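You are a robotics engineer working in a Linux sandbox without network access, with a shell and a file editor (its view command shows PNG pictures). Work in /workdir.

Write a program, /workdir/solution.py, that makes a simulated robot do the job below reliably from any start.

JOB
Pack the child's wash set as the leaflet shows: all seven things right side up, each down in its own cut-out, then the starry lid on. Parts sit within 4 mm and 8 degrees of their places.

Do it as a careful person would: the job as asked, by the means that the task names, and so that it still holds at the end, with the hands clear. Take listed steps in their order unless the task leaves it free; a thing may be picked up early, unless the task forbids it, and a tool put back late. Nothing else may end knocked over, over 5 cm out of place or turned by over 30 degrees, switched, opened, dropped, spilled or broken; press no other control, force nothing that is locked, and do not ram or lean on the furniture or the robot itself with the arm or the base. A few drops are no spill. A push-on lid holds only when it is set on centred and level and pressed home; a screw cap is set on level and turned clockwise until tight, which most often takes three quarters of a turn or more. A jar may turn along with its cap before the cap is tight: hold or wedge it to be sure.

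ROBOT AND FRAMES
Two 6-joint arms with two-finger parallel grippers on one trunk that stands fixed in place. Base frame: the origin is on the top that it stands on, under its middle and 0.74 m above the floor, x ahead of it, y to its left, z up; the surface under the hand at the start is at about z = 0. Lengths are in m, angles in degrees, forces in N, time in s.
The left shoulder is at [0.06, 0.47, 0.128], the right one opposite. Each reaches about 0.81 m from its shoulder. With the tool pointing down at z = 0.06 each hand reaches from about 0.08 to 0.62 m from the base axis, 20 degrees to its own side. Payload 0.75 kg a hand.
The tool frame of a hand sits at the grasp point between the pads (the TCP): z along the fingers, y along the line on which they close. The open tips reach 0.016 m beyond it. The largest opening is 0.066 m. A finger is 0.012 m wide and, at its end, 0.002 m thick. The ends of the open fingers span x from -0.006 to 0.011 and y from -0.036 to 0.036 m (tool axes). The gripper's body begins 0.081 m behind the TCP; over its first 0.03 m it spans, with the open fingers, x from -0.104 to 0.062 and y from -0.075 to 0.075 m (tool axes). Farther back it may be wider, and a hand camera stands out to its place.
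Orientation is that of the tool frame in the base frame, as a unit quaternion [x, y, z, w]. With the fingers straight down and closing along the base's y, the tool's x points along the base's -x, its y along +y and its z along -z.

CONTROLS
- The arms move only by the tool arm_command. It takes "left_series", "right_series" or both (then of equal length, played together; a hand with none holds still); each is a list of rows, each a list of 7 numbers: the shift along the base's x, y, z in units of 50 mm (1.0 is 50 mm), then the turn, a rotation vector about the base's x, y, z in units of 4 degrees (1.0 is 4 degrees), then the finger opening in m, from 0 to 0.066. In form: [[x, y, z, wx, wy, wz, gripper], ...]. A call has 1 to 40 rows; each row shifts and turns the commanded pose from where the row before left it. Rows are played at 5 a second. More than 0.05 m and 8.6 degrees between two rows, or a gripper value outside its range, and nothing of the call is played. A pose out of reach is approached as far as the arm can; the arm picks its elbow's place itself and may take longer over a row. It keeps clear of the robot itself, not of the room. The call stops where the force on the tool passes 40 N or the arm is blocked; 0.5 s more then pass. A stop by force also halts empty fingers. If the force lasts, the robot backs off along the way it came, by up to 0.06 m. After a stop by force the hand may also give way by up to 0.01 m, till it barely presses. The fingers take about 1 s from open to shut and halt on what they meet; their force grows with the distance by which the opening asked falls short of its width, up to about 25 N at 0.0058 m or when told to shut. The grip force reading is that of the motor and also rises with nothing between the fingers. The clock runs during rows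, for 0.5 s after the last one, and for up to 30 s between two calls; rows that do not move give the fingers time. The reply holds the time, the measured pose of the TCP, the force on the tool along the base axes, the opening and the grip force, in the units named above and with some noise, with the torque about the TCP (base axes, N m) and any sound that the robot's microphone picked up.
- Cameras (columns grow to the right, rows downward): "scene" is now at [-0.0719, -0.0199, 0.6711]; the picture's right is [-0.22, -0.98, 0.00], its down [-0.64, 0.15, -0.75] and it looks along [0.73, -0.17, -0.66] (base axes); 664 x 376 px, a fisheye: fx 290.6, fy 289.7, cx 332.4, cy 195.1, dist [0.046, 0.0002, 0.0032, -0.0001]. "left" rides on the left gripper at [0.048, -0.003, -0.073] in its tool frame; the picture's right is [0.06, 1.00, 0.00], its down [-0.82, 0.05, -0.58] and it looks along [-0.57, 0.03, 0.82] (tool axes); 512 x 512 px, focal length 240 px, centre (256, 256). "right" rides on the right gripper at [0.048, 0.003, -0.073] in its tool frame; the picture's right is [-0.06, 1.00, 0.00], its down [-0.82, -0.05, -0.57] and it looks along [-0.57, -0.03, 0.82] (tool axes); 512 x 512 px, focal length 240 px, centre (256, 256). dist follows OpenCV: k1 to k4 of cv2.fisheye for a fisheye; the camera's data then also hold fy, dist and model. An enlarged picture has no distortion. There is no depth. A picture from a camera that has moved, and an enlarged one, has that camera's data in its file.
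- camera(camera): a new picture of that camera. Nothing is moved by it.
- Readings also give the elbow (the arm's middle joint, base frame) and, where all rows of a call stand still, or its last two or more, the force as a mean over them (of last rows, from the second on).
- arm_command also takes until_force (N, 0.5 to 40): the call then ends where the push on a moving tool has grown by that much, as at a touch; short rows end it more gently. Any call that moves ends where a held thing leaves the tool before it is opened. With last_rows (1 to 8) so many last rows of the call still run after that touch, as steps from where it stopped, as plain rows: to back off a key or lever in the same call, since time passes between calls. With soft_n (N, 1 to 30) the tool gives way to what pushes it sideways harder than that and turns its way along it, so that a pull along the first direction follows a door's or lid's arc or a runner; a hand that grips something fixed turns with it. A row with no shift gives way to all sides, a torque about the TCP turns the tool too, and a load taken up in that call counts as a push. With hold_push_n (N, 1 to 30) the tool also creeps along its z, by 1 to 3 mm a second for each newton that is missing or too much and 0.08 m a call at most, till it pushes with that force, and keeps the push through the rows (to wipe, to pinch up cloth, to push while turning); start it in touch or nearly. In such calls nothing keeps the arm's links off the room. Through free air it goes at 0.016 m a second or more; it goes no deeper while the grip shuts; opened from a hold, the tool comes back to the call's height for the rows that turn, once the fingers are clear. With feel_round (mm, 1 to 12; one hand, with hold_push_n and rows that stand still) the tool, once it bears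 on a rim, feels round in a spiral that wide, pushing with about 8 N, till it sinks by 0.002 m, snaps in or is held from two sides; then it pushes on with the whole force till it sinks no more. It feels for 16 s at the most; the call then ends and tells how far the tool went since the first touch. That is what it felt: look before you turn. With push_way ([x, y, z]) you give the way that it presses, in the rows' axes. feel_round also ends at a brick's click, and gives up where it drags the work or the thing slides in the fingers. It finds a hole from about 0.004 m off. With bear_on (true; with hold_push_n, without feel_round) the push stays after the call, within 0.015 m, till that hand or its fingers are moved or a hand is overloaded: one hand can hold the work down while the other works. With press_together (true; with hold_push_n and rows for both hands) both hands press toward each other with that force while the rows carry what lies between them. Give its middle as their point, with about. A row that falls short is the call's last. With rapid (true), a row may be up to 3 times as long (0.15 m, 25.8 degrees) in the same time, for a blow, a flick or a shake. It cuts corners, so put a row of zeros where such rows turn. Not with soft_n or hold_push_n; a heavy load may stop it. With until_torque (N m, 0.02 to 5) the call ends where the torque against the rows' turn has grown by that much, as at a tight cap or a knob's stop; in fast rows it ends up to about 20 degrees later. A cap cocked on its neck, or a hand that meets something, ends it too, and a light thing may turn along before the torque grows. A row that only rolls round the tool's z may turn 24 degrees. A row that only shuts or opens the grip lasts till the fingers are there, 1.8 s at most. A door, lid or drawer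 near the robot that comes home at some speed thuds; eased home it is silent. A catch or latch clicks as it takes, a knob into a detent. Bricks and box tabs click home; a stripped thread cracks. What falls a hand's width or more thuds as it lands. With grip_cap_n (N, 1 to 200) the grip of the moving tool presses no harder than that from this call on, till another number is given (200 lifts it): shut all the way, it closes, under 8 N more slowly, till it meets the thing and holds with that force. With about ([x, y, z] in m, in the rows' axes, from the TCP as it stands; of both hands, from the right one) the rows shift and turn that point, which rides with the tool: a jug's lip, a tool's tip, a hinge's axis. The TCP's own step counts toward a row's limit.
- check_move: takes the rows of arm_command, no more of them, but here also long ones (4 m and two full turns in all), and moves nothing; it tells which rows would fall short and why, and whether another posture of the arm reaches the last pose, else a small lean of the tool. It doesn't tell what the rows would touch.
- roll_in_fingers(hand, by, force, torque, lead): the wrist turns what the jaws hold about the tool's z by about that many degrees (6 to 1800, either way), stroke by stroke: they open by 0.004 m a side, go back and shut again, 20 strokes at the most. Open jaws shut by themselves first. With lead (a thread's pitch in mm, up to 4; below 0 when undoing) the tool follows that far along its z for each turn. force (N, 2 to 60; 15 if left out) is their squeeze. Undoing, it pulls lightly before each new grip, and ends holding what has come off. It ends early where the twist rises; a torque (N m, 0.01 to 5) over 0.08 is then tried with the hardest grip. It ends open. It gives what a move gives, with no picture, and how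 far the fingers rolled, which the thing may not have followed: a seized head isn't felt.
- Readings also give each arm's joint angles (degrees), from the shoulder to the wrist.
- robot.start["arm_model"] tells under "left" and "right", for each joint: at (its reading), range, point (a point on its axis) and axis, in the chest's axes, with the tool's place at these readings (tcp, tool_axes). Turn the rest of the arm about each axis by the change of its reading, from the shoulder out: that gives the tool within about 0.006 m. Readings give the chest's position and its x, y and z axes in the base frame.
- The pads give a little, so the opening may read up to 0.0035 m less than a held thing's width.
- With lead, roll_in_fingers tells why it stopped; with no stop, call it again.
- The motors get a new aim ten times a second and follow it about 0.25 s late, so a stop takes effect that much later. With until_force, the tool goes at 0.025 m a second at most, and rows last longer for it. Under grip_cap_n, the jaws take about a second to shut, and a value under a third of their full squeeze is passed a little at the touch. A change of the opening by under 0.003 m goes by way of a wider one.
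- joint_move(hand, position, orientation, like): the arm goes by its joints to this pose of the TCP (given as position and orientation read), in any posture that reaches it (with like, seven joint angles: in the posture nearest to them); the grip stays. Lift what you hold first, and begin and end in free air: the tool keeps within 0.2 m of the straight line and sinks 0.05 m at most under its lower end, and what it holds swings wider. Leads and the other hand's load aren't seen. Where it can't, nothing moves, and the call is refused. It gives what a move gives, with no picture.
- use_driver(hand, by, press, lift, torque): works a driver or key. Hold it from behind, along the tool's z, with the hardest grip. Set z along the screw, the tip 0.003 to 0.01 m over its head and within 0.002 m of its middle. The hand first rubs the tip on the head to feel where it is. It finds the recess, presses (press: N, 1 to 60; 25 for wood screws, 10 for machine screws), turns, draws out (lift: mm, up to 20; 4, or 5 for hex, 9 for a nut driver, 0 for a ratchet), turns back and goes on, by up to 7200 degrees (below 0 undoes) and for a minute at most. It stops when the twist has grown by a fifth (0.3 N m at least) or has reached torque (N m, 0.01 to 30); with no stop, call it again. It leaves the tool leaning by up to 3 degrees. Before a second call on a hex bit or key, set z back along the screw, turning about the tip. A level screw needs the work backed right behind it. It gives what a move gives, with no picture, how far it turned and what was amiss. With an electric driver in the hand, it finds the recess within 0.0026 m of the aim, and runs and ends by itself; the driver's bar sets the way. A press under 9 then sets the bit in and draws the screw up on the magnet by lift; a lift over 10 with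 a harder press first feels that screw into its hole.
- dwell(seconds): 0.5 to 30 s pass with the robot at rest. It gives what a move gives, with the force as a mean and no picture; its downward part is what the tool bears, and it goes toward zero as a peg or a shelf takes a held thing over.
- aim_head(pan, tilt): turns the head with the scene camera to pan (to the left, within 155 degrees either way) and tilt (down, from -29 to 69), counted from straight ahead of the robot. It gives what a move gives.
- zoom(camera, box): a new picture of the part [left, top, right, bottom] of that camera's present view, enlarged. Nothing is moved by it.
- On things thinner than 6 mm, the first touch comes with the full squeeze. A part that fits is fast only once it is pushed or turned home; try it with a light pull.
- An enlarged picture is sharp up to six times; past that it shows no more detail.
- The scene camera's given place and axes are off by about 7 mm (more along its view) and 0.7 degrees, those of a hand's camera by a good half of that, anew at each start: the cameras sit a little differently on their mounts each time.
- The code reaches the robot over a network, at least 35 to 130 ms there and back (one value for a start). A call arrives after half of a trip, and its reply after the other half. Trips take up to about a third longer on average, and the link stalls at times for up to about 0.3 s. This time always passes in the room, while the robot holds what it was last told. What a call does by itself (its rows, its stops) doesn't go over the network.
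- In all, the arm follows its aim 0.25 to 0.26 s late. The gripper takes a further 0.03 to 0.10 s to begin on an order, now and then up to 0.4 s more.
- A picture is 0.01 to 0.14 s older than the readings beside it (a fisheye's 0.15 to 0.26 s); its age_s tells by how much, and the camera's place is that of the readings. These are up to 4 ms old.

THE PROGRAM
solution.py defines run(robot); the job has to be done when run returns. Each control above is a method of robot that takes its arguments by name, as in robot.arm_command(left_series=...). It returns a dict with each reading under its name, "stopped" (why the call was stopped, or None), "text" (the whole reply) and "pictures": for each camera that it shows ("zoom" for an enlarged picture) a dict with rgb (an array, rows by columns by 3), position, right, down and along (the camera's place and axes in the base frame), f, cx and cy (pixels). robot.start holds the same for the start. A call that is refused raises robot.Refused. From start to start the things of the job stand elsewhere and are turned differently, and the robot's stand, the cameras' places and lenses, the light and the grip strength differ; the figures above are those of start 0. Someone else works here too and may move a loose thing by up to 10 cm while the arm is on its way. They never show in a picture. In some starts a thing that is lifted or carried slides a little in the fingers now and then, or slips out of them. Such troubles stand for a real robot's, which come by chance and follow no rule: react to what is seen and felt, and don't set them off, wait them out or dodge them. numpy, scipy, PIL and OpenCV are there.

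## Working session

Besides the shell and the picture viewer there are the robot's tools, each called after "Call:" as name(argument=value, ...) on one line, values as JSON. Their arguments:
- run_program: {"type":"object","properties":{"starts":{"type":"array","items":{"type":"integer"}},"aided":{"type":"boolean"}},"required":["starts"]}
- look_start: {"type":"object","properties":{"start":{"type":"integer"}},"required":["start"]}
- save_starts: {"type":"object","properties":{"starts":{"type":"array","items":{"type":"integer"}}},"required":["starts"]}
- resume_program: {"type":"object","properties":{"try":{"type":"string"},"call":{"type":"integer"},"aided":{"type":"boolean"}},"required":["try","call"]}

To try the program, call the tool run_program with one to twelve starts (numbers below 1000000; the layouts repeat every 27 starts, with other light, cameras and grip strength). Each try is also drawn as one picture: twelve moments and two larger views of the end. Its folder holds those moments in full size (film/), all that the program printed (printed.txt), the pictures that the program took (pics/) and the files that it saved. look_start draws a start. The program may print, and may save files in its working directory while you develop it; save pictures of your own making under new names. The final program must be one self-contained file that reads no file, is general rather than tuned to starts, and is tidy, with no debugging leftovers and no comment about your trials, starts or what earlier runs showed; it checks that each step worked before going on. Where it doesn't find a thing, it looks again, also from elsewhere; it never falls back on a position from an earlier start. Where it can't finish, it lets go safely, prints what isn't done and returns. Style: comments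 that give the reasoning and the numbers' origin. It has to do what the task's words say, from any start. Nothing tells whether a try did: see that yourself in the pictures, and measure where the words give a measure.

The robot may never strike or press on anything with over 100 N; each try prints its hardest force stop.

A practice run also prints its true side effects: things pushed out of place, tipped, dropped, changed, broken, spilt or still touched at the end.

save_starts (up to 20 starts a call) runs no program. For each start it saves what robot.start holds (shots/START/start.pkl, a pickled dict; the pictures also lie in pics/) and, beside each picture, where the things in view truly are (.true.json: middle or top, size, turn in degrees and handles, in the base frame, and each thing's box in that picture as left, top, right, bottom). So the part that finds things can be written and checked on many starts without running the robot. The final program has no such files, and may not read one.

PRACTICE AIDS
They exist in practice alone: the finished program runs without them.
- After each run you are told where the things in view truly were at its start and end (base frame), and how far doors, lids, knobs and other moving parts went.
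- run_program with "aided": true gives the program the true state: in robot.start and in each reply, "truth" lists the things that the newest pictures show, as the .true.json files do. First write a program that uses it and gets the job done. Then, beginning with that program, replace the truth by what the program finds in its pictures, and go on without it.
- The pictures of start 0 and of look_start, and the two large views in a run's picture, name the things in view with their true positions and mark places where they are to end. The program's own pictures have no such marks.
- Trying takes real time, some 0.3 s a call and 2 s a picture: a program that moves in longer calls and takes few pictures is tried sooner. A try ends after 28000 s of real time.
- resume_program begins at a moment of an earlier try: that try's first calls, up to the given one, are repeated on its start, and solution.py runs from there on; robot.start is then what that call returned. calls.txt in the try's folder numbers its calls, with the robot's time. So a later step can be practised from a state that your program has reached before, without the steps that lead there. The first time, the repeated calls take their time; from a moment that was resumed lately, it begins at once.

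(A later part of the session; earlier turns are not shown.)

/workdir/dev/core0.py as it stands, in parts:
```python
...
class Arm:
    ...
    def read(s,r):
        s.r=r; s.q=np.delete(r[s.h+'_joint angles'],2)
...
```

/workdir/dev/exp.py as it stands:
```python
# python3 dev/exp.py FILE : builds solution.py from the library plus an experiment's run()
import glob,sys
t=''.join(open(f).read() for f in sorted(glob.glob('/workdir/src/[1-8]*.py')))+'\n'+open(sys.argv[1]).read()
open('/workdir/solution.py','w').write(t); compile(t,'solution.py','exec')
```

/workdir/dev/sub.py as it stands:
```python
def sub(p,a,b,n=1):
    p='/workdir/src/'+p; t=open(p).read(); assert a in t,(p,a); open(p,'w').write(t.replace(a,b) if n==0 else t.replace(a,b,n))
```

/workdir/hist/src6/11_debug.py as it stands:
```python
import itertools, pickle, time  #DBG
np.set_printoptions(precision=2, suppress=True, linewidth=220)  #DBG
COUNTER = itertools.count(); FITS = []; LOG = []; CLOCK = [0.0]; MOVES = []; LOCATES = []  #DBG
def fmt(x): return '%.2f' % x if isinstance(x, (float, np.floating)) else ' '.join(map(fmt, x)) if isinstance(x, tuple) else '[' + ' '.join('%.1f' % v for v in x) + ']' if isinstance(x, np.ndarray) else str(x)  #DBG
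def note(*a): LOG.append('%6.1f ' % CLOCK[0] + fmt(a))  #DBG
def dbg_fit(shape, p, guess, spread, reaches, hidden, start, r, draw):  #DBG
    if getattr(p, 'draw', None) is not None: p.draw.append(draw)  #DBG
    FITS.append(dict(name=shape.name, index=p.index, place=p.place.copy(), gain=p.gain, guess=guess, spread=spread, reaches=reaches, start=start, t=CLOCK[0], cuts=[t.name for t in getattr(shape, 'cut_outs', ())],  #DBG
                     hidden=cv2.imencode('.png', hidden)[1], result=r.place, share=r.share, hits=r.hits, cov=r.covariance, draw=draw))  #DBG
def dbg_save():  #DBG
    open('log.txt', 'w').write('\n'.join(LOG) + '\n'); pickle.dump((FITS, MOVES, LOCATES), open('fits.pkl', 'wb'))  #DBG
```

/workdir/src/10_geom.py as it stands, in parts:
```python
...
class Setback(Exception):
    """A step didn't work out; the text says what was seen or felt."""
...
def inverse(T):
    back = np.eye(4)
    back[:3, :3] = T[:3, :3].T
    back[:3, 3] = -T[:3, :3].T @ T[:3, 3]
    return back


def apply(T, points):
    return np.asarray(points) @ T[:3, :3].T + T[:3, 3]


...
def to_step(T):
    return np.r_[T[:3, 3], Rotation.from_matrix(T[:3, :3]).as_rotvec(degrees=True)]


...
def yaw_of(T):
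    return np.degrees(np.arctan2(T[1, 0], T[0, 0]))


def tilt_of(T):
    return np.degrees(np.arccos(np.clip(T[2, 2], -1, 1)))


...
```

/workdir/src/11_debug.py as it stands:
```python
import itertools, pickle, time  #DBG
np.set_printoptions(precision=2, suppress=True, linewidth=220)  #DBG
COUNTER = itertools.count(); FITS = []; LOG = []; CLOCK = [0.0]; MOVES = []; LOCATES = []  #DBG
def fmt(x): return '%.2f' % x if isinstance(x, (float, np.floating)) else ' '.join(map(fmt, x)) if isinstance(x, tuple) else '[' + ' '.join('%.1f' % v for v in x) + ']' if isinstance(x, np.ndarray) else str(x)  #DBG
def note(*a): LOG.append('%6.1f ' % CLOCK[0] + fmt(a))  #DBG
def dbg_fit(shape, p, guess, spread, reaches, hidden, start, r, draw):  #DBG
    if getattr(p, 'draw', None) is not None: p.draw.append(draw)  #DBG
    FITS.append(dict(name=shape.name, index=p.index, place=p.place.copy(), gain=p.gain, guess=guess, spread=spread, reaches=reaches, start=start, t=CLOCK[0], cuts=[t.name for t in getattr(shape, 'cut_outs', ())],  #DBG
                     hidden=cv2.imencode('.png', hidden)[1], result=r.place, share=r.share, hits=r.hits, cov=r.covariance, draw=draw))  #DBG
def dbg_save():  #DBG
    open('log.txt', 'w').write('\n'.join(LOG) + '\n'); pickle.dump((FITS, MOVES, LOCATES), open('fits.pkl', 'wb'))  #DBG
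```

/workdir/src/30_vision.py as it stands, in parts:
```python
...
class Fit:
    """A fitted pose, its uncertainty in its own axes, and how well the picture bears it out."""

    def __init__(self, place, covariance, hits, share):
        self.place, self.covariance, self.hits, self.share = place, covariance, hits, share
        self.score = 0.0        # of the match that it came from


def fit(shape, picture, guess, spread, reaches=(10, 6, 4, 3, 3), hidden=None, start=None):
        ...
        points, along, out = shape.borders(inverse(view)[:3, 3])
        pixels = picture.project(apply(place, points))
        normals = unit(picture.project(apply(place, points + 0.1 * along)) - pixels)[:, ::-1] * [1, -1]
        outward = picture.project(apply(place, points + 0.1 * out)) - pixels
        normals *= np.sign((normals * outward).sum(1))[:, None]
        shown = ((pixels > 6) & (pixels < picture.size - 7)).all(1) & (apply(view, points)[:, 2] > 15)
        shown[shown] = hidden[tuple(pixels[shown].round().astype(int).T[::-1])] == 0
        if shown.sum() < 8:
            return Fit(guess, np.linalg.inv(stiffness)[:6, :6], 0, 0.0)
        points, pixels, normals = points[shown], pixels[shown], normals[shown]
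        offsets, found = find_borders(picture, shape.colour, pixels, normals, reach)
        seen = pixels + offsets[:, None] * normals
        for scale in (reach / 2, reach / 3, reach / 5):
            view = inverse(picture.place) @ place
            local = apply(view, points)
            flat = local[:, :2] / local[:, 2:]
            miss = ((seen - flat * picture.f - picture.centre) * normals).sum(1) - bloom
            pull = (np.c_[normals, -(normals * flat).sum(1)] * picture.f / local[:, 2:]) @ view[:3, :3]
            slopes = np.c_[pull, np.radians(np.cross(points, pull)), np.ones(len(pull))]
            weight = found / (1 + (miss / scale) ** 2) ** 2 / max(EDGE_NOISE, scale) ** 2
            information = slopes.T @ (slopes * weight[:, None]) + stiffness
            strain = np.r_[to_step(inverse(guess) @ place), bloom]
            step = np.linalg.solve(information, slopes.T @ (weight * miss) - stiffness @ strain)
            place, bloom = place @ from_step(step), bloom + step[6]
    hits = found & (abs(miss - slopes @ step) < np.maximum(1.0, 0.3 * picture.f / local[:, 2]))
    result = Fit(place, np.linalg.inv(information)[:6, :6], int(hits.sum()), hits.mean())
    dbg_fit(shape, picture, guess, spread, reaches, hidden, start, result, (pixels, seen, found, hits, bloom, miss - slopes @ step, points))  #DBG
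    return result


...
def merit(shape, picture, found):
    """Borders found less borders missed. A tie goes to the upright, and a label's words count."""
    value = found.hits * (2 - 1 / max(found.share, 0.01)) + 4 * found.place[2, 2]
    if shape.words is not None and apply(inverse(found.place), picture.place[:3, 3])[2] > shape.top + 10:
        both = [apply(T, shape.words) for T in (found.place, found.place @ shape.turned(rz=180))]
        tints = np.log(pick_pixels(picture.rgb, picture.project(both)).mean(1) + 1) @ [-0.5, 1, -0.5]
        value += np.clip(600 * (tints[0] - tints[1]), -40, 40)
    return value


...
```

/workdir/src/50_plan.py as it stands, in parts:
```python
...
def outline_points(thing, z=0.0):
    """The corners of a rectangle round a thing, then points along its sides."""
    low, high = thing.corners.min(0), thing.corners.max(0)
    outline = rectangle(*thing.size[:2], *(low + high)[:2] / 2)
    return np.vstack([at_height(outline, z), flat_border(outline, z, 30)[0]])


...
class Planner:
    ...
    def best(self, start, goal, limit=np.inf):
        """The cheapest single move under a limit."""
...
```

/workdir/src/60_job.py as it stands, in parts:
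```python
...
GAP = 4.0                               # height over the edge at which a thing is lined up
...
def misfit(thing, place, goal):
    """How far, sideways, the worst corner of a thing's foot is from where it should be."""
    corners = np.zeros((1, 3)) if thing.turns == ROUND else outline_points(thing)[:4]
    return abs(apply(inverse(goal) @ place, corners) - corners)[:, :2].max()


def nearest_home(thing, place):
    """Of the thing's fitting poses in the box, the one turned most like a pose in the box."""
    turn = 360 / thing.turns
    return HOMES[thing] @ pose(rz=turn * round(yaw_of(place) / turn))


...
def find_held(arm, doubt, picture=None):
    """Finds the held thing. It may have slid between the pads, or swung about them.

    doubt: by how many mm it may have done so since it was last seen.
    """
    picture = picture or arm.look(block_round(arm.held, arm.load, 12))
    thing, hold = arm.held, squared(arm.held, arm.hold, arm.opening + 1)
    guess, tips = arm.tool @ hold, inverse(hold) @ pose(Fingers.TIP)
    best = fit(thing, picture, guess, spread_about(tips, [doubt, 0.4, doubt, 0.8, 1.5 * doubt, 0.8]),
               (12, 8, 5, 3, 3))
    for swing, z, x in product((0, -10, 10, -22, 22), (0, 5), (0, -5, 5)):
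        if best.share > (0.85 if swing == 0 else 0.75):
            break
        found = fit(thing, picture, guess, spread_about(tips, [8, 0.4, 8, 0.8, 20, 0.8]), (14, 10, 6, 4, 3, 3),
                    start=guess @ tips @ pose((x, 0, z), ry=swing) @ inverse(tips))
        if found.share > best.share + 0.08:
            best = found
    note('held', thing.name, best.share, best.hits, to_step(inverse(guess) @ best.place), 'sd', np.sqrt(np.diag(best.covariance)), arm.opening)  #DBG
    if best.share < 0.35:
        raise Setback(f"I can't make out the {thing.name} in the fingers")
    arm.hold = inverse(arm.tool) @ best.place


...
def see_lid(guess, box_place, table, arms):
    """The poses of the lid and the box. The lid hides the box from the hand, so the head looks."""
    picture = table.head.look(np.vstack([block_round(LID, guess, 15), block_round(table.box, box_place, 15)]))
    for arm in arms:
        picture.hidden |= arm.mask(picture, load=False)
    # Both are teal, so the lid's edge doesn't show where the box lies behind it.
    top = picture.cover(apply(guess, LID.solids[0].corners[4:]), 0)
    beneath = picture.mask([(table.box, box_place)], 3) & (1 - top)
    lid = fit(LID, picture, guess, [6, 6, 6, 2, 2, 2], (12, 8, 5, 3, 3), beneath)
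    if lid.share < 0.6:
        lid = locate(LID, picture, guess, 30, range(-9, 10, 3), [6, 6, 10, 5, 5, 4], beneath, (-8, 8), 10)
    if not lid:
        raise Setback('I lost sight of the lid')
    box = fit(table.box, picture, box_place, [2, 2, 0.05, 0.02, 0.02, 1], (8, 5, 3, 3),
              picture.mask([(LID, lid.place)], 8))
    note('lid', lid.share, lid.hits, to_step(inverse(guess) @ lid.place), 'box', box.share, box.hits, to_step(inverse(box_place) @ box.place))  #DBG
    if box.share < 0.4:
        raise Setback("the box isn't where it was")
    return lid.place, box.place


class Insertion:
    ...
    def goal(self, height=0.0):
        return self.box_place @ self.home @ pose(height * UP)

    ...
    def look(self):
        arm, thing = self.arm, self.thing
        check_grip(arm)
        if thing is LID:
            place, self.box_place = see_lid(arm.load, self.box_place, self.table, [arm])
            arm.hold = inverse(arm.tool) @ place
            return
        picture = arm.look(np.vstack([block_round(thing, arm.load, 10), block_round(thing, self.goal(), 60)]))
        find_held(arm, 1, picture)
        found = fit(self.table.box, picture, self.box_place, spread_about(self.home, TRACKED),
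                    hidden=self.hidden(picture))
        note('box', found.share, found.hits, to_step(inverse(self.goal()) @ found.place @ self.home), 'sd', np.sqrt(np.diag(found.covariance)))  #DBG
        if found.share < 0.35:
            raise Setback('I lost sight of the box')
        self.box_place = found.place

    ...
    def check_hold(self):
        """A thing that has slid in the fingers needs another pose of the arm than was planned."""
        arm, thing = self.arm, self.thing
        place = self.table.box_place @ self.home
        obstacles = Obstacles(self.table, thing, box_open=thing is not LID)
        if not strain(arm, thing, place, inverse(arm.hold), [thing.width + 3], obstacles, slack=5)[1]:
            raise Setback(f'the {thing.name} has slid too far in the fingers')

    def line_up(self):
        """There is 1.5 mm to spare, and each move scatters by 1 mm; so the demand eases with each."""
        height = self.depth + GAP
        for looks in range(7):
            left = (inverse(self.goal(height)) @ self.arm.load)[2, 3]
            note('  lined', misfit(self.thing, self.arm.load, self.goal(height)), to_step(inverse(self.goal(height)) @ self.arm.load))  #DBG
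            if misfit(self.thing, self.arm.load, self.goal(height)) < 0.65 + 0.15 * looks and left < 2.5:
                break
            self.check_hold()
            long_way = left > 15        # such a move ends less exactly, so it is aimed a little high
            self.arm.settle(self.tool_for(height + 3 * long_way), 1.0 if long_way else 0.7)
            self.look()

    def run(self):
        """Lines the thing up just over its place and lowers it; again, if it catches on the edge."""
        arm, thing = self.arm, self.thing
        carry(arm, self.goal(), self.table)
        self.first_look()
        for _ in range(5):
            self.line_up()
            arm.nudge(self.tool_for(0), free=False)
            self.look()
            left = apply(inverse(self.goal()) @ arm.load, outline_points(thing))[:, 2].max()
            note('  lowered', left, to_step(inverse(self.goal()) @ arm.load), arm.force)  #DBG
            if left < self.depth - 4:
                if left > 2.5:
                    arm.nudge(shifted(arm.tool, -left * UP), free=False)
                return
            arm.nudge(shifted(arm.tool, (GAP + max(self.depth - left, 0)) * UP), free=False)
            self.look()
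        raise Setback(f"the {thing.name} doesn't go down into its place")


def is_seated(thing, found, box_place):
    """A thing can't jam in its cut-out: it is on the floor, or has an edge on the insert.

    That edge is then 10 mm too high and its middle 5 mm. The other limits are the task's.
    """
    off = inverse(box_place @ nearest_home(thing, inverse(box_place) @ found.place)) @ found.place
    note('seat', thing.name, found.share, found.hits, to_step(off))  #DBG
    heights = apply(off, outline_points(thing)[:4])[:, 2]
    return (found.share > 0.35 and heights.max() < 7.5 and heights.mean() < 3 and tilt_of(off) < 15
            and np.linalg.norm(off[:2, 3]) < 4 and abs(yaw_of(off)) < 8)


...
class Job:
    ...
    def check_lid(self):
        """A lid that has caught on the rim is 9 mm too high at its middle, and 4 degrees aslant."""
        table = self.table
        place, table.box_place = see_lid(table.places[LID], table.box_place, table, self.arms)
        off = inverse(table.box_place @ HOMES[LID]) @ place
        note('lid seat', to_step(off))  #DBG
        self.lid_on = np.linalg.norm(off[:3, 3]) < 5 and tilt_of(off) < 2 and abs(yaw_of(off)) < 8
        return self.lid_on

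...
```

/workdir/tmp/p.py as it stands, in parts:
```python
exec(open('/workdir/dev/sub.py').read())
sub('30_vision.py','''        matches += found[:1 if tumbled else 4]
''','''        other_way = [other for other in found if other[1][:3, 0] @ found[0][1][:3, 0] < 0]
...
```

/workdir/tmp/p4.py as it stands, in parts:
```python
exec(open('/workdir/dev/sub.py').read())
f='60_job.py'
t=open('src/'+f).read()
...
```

View /workdir/tmp/a.png

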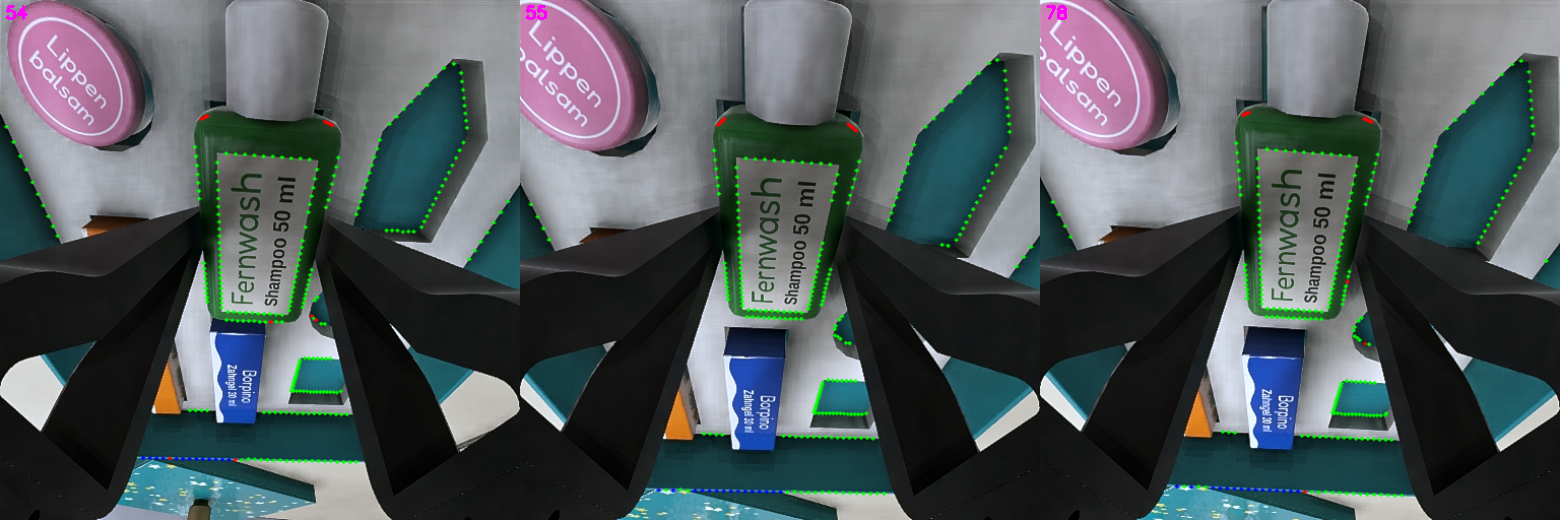

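```bash
cd /workdir; cat > tmp/p5.py <<'E'
exec(open('/workdir/dev/sub.py').read())
f='30_vision.py'
sub(f,'''    """A fitted pose, its uncertainty in its own axes, and how well the picture bears it out."""

    def __init__(self, place, covariance, hits, share):
        self.place, self.covariance, self.hits, self.share = place, covariance, hits, share
        self.score = 0.0        # of the match that it came from
''','''    """A fitted pose, and how many of the border points in view the picture bears out."""

    def __init__(self, place, hits, misses):
        self.place, self.hits, self.misses = place, hits, misses
        self.share = hits / max(hits + misses, 1)
        self.score = 0.0        # of the match that it came from
''')
sub(f,'return Fit(guess, np.linalg.inv(stiffness)[:6, :6], 0, 0.0)','return Fit(guess, 0, 0)')
sub(f,'''    result = Fit(place, np.linalg.inv(information)[:6, :6], int(hits.sum()), hits.mean())
    dbg_fit(shape, picture, guess, spread, reaches, hidden, start, result, (pixels, seen, found, hits, bloom, miss - slopes @ step, points))  #DBG
    return result
''','''    dbg_fit(shape, picture, guess, spread, reaches, hidden, start, Fit(place, int(hits.sum()), int((~hits).sum())), (pixels, seen, found, hits, bloom, miss - slopes @ step, points))  #DBG
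    return Fit(place, int(hits.sum()), int((~hits).sum()))
''')
sub(f,'''    value = found.hits * (2 - 1 / max(found.share, 0.01)) + 4 * found.place[2, 2]''','''    value = found.hits - found.misses + 4 * found.place[2, 2]''')
sub('11_debug.py',' cov=r.covariance,','')
f='60_job.py'
sub(f,", 'sd', np.sqrt(np.diag(best.covariance)), arm.opening)",", arm.opening)")
sub(f,", 'sd', np.sqrt(np.diag(found.covariance)))",")")
sub(f,'''    if box.share < 0.4:
        raise Setback("the box isn't where it was")
    return lid.place, box.place
''','''    if box.misses > 1.5 * box.hits + 15:        # under a lid that is down, next to none of it may show
        raise Setback("the box isn't where it was")
    return lid.place, box.place if box.share > 0.4 else box_place
''')
sub(f,'''        self.lid_on = np.linalg.norm(off[:3, 3]) < 5 and tilt_of(off) < 2 and abs(yaw_of(off)) < 8
''','''        self.lid_on = abs(off[2, 3]) < 5 and np.linalg.norm(off[:2, 3]) < 8 and tilt_of(off) < 2 and abs(yaw_of(off)) < 8
''')
t=open('src/'+f).read()
sub(f,t[t.index("        height = self.depth + GAP\n"):t.index("            self.check_hold()\n")],'''        height = self.depth + GAP
        for looks in range(7):
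            heights = foot_heights(self.thing, self.arm.load, self.goal(height))
            left = heights.mean()
            note('  lined', misfit(self.thing, self.arm.load, self.goal(height)), to_step(inverse(self.goal(height)) @ self.arm.load))  #DBG
            if (misfit(self.thing, self.arm.load, self.goal(height)) < 0.65 + 0.15 * looks
                    and left < 2.5 and np.ptp(heights) < 5 + looks):
                break
''')
sub(f,'''def nearest_home(thing, place):''','''def foot_heights(thing, place, goal):
    """How far the four corners of a thing's foot are above where they should be."""
    return apply(inverse(goal) @ place, outline_points(thing)[:4])[:, 2]


def nearest_home(thing, place):''')
sub(f,'''            left = apply(inverse(self.goal()) @ arm.load, outline_points(thing))[:, 2].max()
''','''            left = foot_heights(thing, arm.load, self.goal()).max()
''')
sub(f,'''    off = inverse(box_place @ nearest_home(thing, inverse(box_place) @ found.place)) @ found.place
    note('seat', thing.name, found.share, found.hits, to_step(off))  #DBG
    heights = apply(off, outline_points(thing)[:4])[:, 2]
''','''    home = box_place @ nearest_home(thing, inverse(box_place) @ found.place)
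    off, heights = inverse(home) @ found.place, foot_heights(thing, found.place, home)
    note('seat', thing.name, found.share, found.hits, to_step(off))  #DBG
''')
E
python3 tmp/p5.py; grep -n "covariance\|\.cov\b" src/*.py dev/*.py; grep -h "lined" runs/022*/log.txt | wc -l; for d in runs/022_*; do awk '/ held /{n=$3} / lid [0-9]/{n="lid"} /lined/{l=$0} /lowered/ {print n, l}' $d/log.txt; done | tr -d '[]' | awk '{L=($1=="lid")?275:($1=="toothbrush")?160:($1=="tooth")?108:($1=="shampoo")?96:($1=="balm")?34:($1=="cream")?48:62; W=($1=="lid")?210:($1=="toothbrush")?22:($1=="tooth")?30:40; a=$8<0?-$8:$8; b=$9<0?-$9:$9; s=(W*a+L*b)/57.3; if (s>3.5) print s,$0}'
```

```text
src/10_geom.py:65:    """The covariance of steps that spread along and about the axes of the pose T."""
311
8.01396 shampoo  205.9   lined 0.32 0.1 -0.1 -4.4 0.2 -4.7 -0.0
7.17627 shampoo  209.5   lined 0.35 0.1 -0.2 -3.9 0.2 -4.2 0.2
7.03665 shampoo  213.0   lined 0.64 -0.5 -0.3 -4.8 0.0 -4.2 0.0
5.07853 lid  512.1   lined 0.29 -0.0 0.1 0.5 -0.6 -0.6 -0.1
4.11169 balm  100.3   lined 0.65 -0.6 0.5 -1.3 4.7 1.4 0.0
4.20244 cream  245.8   lined 0.57 0.4 -0.6 -7.4 2.3 3.1 0.4
6.68412 lid  317.5   lined 0.68 -0.6 -0.4 -0.6 1.3 -0.4 0.1
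```

```bash
cd /workdir; sed -i 's/^SEED,NDROP=.*/SEED,NDROP=1,3/' tmp/e5.py; python3 dev/exp.py tmp/e5.py
```

```text
(no output)
```

Call:
run_program(starts=[0,1,4,6,7,9,10,11], aided=true)

```text
start 0: the program ran to its end; ended at 1752 s after 671 calls; force stops 0; side effects: none; picture: runs/023_start0/film.png
truly, at the start (base frame, m): wash set box middle [0.418, -0.062, 0.024], turned -87.0 degrees; toothbrush carton middle [0.31, 0.415, 0.011], turned 171.0 degrees; balm tin middle [0.121, 0.254, 0.011], turned -151.0 degrees; tooth gel carton middle [0.477, 0.36, 0.013], turned -88.0 degrees; travel shampoo middle [0.421, 0.152, 0.013], turned -6.0 degrees; honey soap carton middle [0.274, 0.238, 0.012], turned 13.0 degrees; cream tin middle [0.325, 0.319, 0.012], turned -117.0 degrees; bath boat middle [0.197, -0.02, 0.02], turned -106.0 degrees; starry lid middle [0.323, -0.375, 0.024], turned -155.0 degrees; wash set leaflet middle [0.646, -0.046, 0.133], turned -89.0 degrees
truly, at the end (base frame, m): wash set box middle [0.428, -0.064, 0.024], turned -86.0 degrees; toothbrush carton middle [0.492, -0.025, 0.015], turned 94.0 degrees; balm tin middle [0.497, -0.153, 0.015], turned -10.0 degrees; tooth gel carton middle [0.438, -0.003, 0.017], turned -86.0 degrees; travel shampoo middle [0.347, 0.246, 0.013], turned 90.0 degrees; honey soap carton middle [0.369, 0.015, 0.016], turned -86.0 degrees; cream tin middle [0.375, -0.063, 0.016], turned 11.0 degrees; bath boat middle [0.377, -0.144, 0.024], turned -87.0 degrees; starry lid middle [0.323, -0.375, 0.024], turned -155.0 degrees
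Setback: I lost sight of the balm tin.
DROP shampoo [([0.352, 0.115, 0.013], 180)]
Setback: dropped.
Setback: the shampoo isn't where it was.
Setback: I can't make out how the shampoo lies.
Setback: the fingers closed to 18 mm on the shampoo.
Setback: the left arm is held back.
Setback: the left arm is held back.
Setback: the left arm is held back.
Setback: no hand can get at the shampoo and its place.
Setback: the left arm is held back.
Setback: the left arm is held back.
Setback: the left arm is held back.
Setback: the left arm is held back.
Setback: the left arm is held back.
Setback: the left arm is held back.
Setback: the left arm is held back.
Setback: the left arm is held back.
Setback: the left arm is held back.
Setback: the left arm is held back.
Setback: the left arm is held back.
Setback: the left arm is held back.
Setback: the left arm is held back.
DROP cream tin [([0.352, -0.036, 0.027], 0)]
Setback: dropped.
DROP bath boat [([0.203, -0.018, 0.02], 0)]
Setback: dropped.
Setback: no hand can get at the shampoo and its place.
Setback: I can't make out how the shampoo lies.
Setback: no hand can get at the shampoo and its place.
Setback: I can't make out how the shampoo lies.
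Setback: no hand can get at the shampoo and its place.
Setback: the shampoo isn't where it was.
Not done: shampoo, lid.
time 1752.3

start 1: the program ran to its end; ended at 791 s after 512 calls; force stops 0; side effects: none; picture: runs/023_start1/film.png
truly, at the start (base frame, m): wash set box middle [0.297, -0.016, 0.024], turned 7.0 degrees; toothbrush carton middle [0.575, 0.303, 0.011], turned -92.0 degrees; balm tin middle [0.176, 0.385, 0.011], turned 147.0 degrees; tooth gel carton middle [0.526, 0.452, 0.013], turned -131.0 degrees; travel shampoo middle [0.392, 0.193, 0.013], turned -98.0 degrees; honey soap carton middle [0.315, 0.195, 0.012], turned 99.0 degrees; cream tin middle [0.505, 0.142, 0.012], turned 179.0 degrees; bath boat middle [0.365, 0.282, 0.02], turned -3.0 degrees; starry lid middle [0.309, -0.361, 0.024], turned -101.0 degrees; wash set leaflet middle [0.656, -0.045, 0.133], turned -91.0 degrees
truly, at the end (base frame, m): wash set box middle [0.298, -0.017, 0.024], turned 7.0 degrees; toothbrush carton middle [0.257, 0.045, 0.015], turned 8.0 degrees; balm tin middle [0.384, 0.058, 0.015], turned 34.0 degrees; tooth gel carton middle [0.236, -0.01, 0.017], turned 7.0 degrees; travel shampoo middle [0.36, -0.004, 0.017], turned 7.0 degrees; honey soap carton middle [0.223, -0.081, 0.016], turned 8.0 degrees; cream tin middle [0.302, -0.069, 0.016], turned 142.0 degrees; bath boat middle [0.381, -0.062, 0.024], turned 7.0 degrees; starry lid middle [0.338, -0.129, 0.062], turned -21.0 degrees
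Setback: I lost sight of the toothbrush carton.
DROP tooth gel carton [([0.463, 0.179, 0.013], 0)]
Setback: dropped.
DROP soap carton [([0.3, 0.104, 0.037], 57)]
Setback: dropped.
DROP lid [([0.338, -0.129, 0.062], 14)]
Setback: dropped.
Setback: the cream tin seems to be out of its place.
Setback: I can't find the cream tin.
Setback: I can't find the cream tin.
Setback: I can't find the cream tin.
Setback: I can't find the cream tin.
Not done: cream tin, lid.
time 791.0

start 4: the program ran to its end; ended at 702 s after 424 calls; force stops 0; side effects: none; picture: runs/023_start4/film.png
truly, at the start (base frame, m): wash set box middle [0.38, 0.017, 0.024], turned -9.0 degrees; toothbrush carton middle [0.504, 0.343, 0.011], turned 90.0 degrees; balm tin middle [0.171, 0.043, 0.011], turned 56.0 degrees; tooth gel carton middle [0.407, 0.335, 0.013], turned -159.0 degrees; travel shampoo middle [0.419, 0.212, 0.013], turned 134.0 degrees; honey soap carton middle [0.246, 0.347, 0.012], turned -167.0 degrees; cream tin middle [0.291, 0.192, 0.012], turned 12.0 degrees; bath boat middle [0.357, 0.443, 0.02], turned -51.0 degrees; starry lid middle [0.307, -0.333, 0.024], turned 33.0 degrees; wash set leaflet middle [0.649, 0.052, 0.133], turned -90.0 degrees
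truly, at the end (base frame, m): wash set box middle [0.379, 0.021, 0.024], turned -10.0 degrees; tooth gel carton middle [0.322, 0.043, 0.017], turned 171.0 degrees; travel shampoo middle [0.442, 0.017, 0.017], turned -10.0 degrees; honey soap carton middle [0.289, -0.018, 0.016], turned -10.0 degrees; cream tin middle [0.367, -0.03, 0.016], turned -99.0 degrees; starry lid middle [0.38, 0.022, 0.054], turned -10.0 degrees
DROP balm tin [([0.295, 0.05, 0.021], 90)]
Setback: dropped.
Setback: I can't make out how the balm tin lies.
Setback: I can't make out how the balm tin lies.
Setback: I can't make out how the balm tin lies.
DROP soap carton [([0.332, 0.17, 0.026], 32)]
Setback: dropped.
DROP cream tin [([0.347, 0.049, 0.042], 0)]
Setback: dropped.
The set is packed and the lid is on.
time 702.4

start 6: the program ran to its end; ended at 463 s after 314 calls; force stops 0; side effects: none; picture: runs/023_start6/film.png
truly, at the start (base frame, m): wash set box middle [0.333, 0.002, 0.024], turned -89.0 degrees; toothbrush carton middle [0.496, 0.316, 0.011], turned -33.0 degrees; balm tin middle [0.5, 0.104, 0.011], turned -79.0 degrees; tooth gel carton middle [0.32, 0.301, 0.013], turned -102.0 degrees; travel shampoo middle [0.353, 0.186, 0.013], turned -170.0 degrees; honey soap carton middle [0.132, 0.122, 0.012], turned -147.0 degrees; cream tin middle [0.19, 0.217, 0.012], turned -112.0 degrees; bath boat middle [0.501, -0.114, 0.02], turned 23.0 degrees; starry lid middle [0.324, -0.391, 0.024], turned -47.0 degrees; wash set leaflet middle [0.661, -0.049, 0.133], turned -89.0 degrees
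truly, at the end (base frame, m): wash set box middle [0.334, 0.002, 0.024], turned -89.0 degrees; toothbrush carton middle [0.402, 0.034, 0.015], turned 91.0 degrees; balm tin middle [0.398, -0.092, 0.015], turned -48.0 degrees; tooth gel carton middle [0.349, 0.061, 0.017], turned -89.0 degrees; travel shampoo middle [0.342, -0.061, 0.017], turned -89.0 degrees; honey soap carton middle [0.281, 0.084, 0.016], turned -89.0 degrees; cream tin middle [0.283, 0.004, 0.016], turned -81.0 degrees; bath boat middle [0.28, -0.075, 0.024], turned -90.0 degrees; starry lid middle [0.335, 0.003, 0.054], turned -89.0 degrees
DROP toothbrush carton [([0.483, 0.237, 0.011], 0)]
Setback: dropped.
DROP tooth gel carton [([0.348, 0.087, 0.04], 27)]
Setback: dropped.
DROP lid [([0.371, -0.103, 0.063], 9)]
Setback: dropped.
The set is packed and the lid is on.
time 462.8

start 7: the program ran to its end; ended at 497 s after 364 calls; force stops 0; side effects: none; picture: runs/023_start7/film.png
truly, at the start (base frame, m): wash set box middle [0.373, 0.015, 0.024], turned 180.0 degrees; toothbrush carton middle [0.514, 0.237, 0.011], turned 89.0 degrees; balm tin middle [0.269, 0.331, 0.011], turned 69.0 degrees; tooth gel carton middle [0.562, 0.442, 0.013], turned -14.0 degrees; travel shampoo middle [0.26, 0.224, 0.013], turned -40.0 degrees; honey soap carton middle [0.391, 0.399, 0.012], turned 13.0 degrees; cream tin middle [0.153, 0.132, 0.012], turned 85.0 degrees; bath boat middle [0.286, 0.428, 0.02], turned -79.0 degrees; starry lid middle [0.3, -0.235, 0.024], turned -179.0 degrees; wash set leaflet middle [0.65, 0.054, 0.133], turned -89.0 degrees
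truly, at the end (base frame, m): wash set box middle [0.375, 0.012, 0.024], turned -180.0 degrees; toothbrush carton middle [0.408, -0.055, 0.015], turned 0.0 degrees; balm tin middle [0.282, -0.05, 0.015], turned -10.0 degrees; tooth gel carton middle [0.435, -0.002, 0.017], turned 0.0 degrees; travel shampoo middle [0.311, 0.007, 0.017], turned -180.0 degrees; honey soap carton middle [0.456, 0.064, 0.016], turned 0.0 degrees; cream tin middle [0.377, 0.064, 0.016], turned 67.0 degrees; bath boat middle [0.299, 0.068, 0.024], turned -180.0 degrees; starry lid middle [0.377, 0.014, 0.054], turned -180.0 degrees; centre column middle [0.23, -0.745, 0.052], turned -90.0 degrees
DROP balm tin [([0.372, 0.167, 0.011], 0)]
Setback: dropped.
Setback: the tooth gel carton slipped out of the fingers.
Setback: the left arm was stopped: stopped in row 1 (left hand): the held thing left the tool; the commanded pose is now the measured one.
DROP tooth gel carton [([0.476, 0.323, 0.013], 0)]
Setback: dropped.
Setback: the left arm was stopped: stopped in row 7 (left hand): the held thing left the tool; the commanded pose is now the measured one.
DROP bath boat [([0.353, 0.326, 0.02], 0)]
Setback: dropped.
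The set is packed and the lid is on.
time 496.9

start 9: the program ran to its end; ended at 584 s after 433 calls; force stops 0; side effects: none; picture: runs/023_start9/film.png
truly, at the start (base frame, m): wash set box middle [0.304, 0.032, 0.024], turned -4.0 degrees; toothbrush carton middle [0.49, 0.444, 0.011], turned 5.0 degrees; balm tin middle [0.204, 0.316, 0.011], turned -107.0 degrees; tooth gel carton middle [0.304, 0.476, 0.013], turned -15.0 degrees; travel shampoo middle [0.514, 0.078, 0.013], turned 101.0 degrees; honey soap carton middle [0.276, 0.268, 0.012], turned -170.0 degrees; cream tin middle [0.333, 0.344, 0.012], turned 175.0 degrees; bath boat middle [0.457, 0.221, 0.02], turned -128.0 degrees; starry lid middle [0.322, -0.32, 0.024], turned 140.0 degrees; wash set leaflet middle [0.656, -0.03, 0.133], turned -90.0 degrees
truly, at the end (base frame, m): wash set box middle [0.303, 0.032, 0.024], turned -4.0 degrees; toothbrush carton middle [0.273, 0.101, 0.015], turned -4.0 degrees; balm tin middle [0.33, 0.151, 0.011], turned -163.0 degrees; tooth gel carton middle [0.243, 0.05, 0.017], turned -4.0 degrees; travel shampoo middle [0.368, 0.034, 0.017], turned -4.0 degrees; honey soap carton middle [0.218, -0.014, 0.016], turned 176.0 degrees; cream tin middle [0.296, -0.02, 0.016], turned 104.0 degrees; bath boat middle [0.376, -0.028, 0.024], turned -3.0 degrees; starry lid middle [0.322, -0.32, 0.024], turned 140.0 degrees; centre column middle [0.23, -0.745, 0.052], turned -90.0 degrees
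DROP balm tin [([0.33, 0.151, 0.011], 180)]
Setback: dropped.
Setback: I can't find the balm tin.
Setback: I can't find the balm tin.
DROP bath boat [([0.455, 0.222, 0.02], 0)]
Setback: dropped.
Setback: I can't find the balm tin.
Setback: I can't find the balm tin.
Not done: balm tin, lid.
time 584.0

start 10: the program ran to its end; ended at 662 s after 447 calls; force stops 0; side effects: none; picture: runs/023_start10/film.png
truly, at the start (base frame, m): wash set box middle [0.38, -0.075, 0.024], turned 13.0 degrees; toothbrush carton middle [0.506, 0.204, 0.011], turned 85.0 degrees; balm tin middle [0.113, -0.018, 0.011], turned -171.0 degrees; tooth gel carton middle [0.266, 0.369, 0.013], turned 178.0 degrees; travel shampoo middle [0.401, 0.126, 0.013], turned -49.0 degrees; honey soap carton middle [0.279, 0.158, 0.012], turned 151.0 degrees; cream tin middle [0.295, 0.252, 0.012], turned -161.0 degrees; bath boat middle [0.583, 0.263, 0.02], turned 164.0 degrees; starry lid middle [0.351, -0.394, 0.024], turned -38.0 degrees; wash set leaflet middle [0.649, -0.03, 0.133], turned -90.0 degrees
truly, at the end (base frame, m): wash set box middle [0.383, -0.069, 0.024], turned 12.0 degrees; toothbrush carton middle [0.338, -0.012, 0.015], turned -168.0 degrees; honey soap carton middle [0.315, -0.137, 0.016], turned -167.0 degrees; bath boat middle [0.47, -0.105, 0.024], turned 12.0 degrees; starry lid middle [0.384, -0.068, 0.054], turned 12.0 degrees
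DROP toothbrush carton [([0.468, 0.106, 0.011], 0)]
Setback: dropped.
DROP balm tin [([0.211, -0.005, 0.011], 0)]
Setback: dropped.
DROP shampoo [([0.404, 0.125, 0.013], 0)]
Setback: dropped.
Setback: I lost sight of the cream tin.
The set is packed and the lid is on.
time 661.8

start 11: the program ran to its end; ended at 504 s after 337 calls; force stops 0; side effects: none; picture: runs/023_start11/film.png
truly, at the start (base frame, m): wash set box middle [0.275, -0.018, 0.024], turned -91.0 degrees; toothbrush carton middle [0.625, 0.213, 0.011], turned 4.0 degrees; balm tin middle [0.199, 0.352, 0.011], turned 115.0 degrees; tooth gel carton middle [0.339, 0.335, 0.013], turned -100.0 degrees; travel shampoo middle [0.334, 0.433, 0.013], turned 176.0 degrees; honey soap carton middle [0.492, 0.409, 0.012], turned 119.0 degrees; cream tin middle [0.204, 0.244, 0.012], turned 17.0 degrees; bath boat middle [0.379, 0.192, 0.02], turned -46.0 degrees; starry lid middle [0.313, -0.343, 0.024], turned -78.0 degrees; wash set leaflet middle [0.61, -0.123, 0.133], turned -92.0 degrees; centre column middle [0.23, -0.845, 0.052], turned -90.0 degrees
truly, at the end (base frame, m): wash set box middle [0.28, -0.017, 0.024], turned -92.0 degrees; toothbrush carton middle [0.347, 0.014, 0.015], turned -92.0 degrees; balm tin middle [0.34, -0.114, 0.015], turned -140.0 degrees; travel shampoo middle [0.284, -0.081, 0.017], turned -92.0 degrees; cream tin middle [0.227, -0.011, 0.016], turned 46.0 degrees; bath boat middle [0.223, -0.094, 0.024], turned -91.0 degrees; starry lid middle [0.281, -0.016, 0.054], turned -92.0 degrees
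DROP soap carton [([0.446, 0.264, 0.012], 0)]
Setback: dropped.
Setback: the fingers closed to 0 mm on the soap carton.
DROP bath boat [([0.371, 0.162, 0.02], 0)]
Setback: dropped.
DROP lid [([0.321, -0.122, 0.063], 9)]
Setback: dropped.
The set is packed and the lid is on.
time 504.1
```

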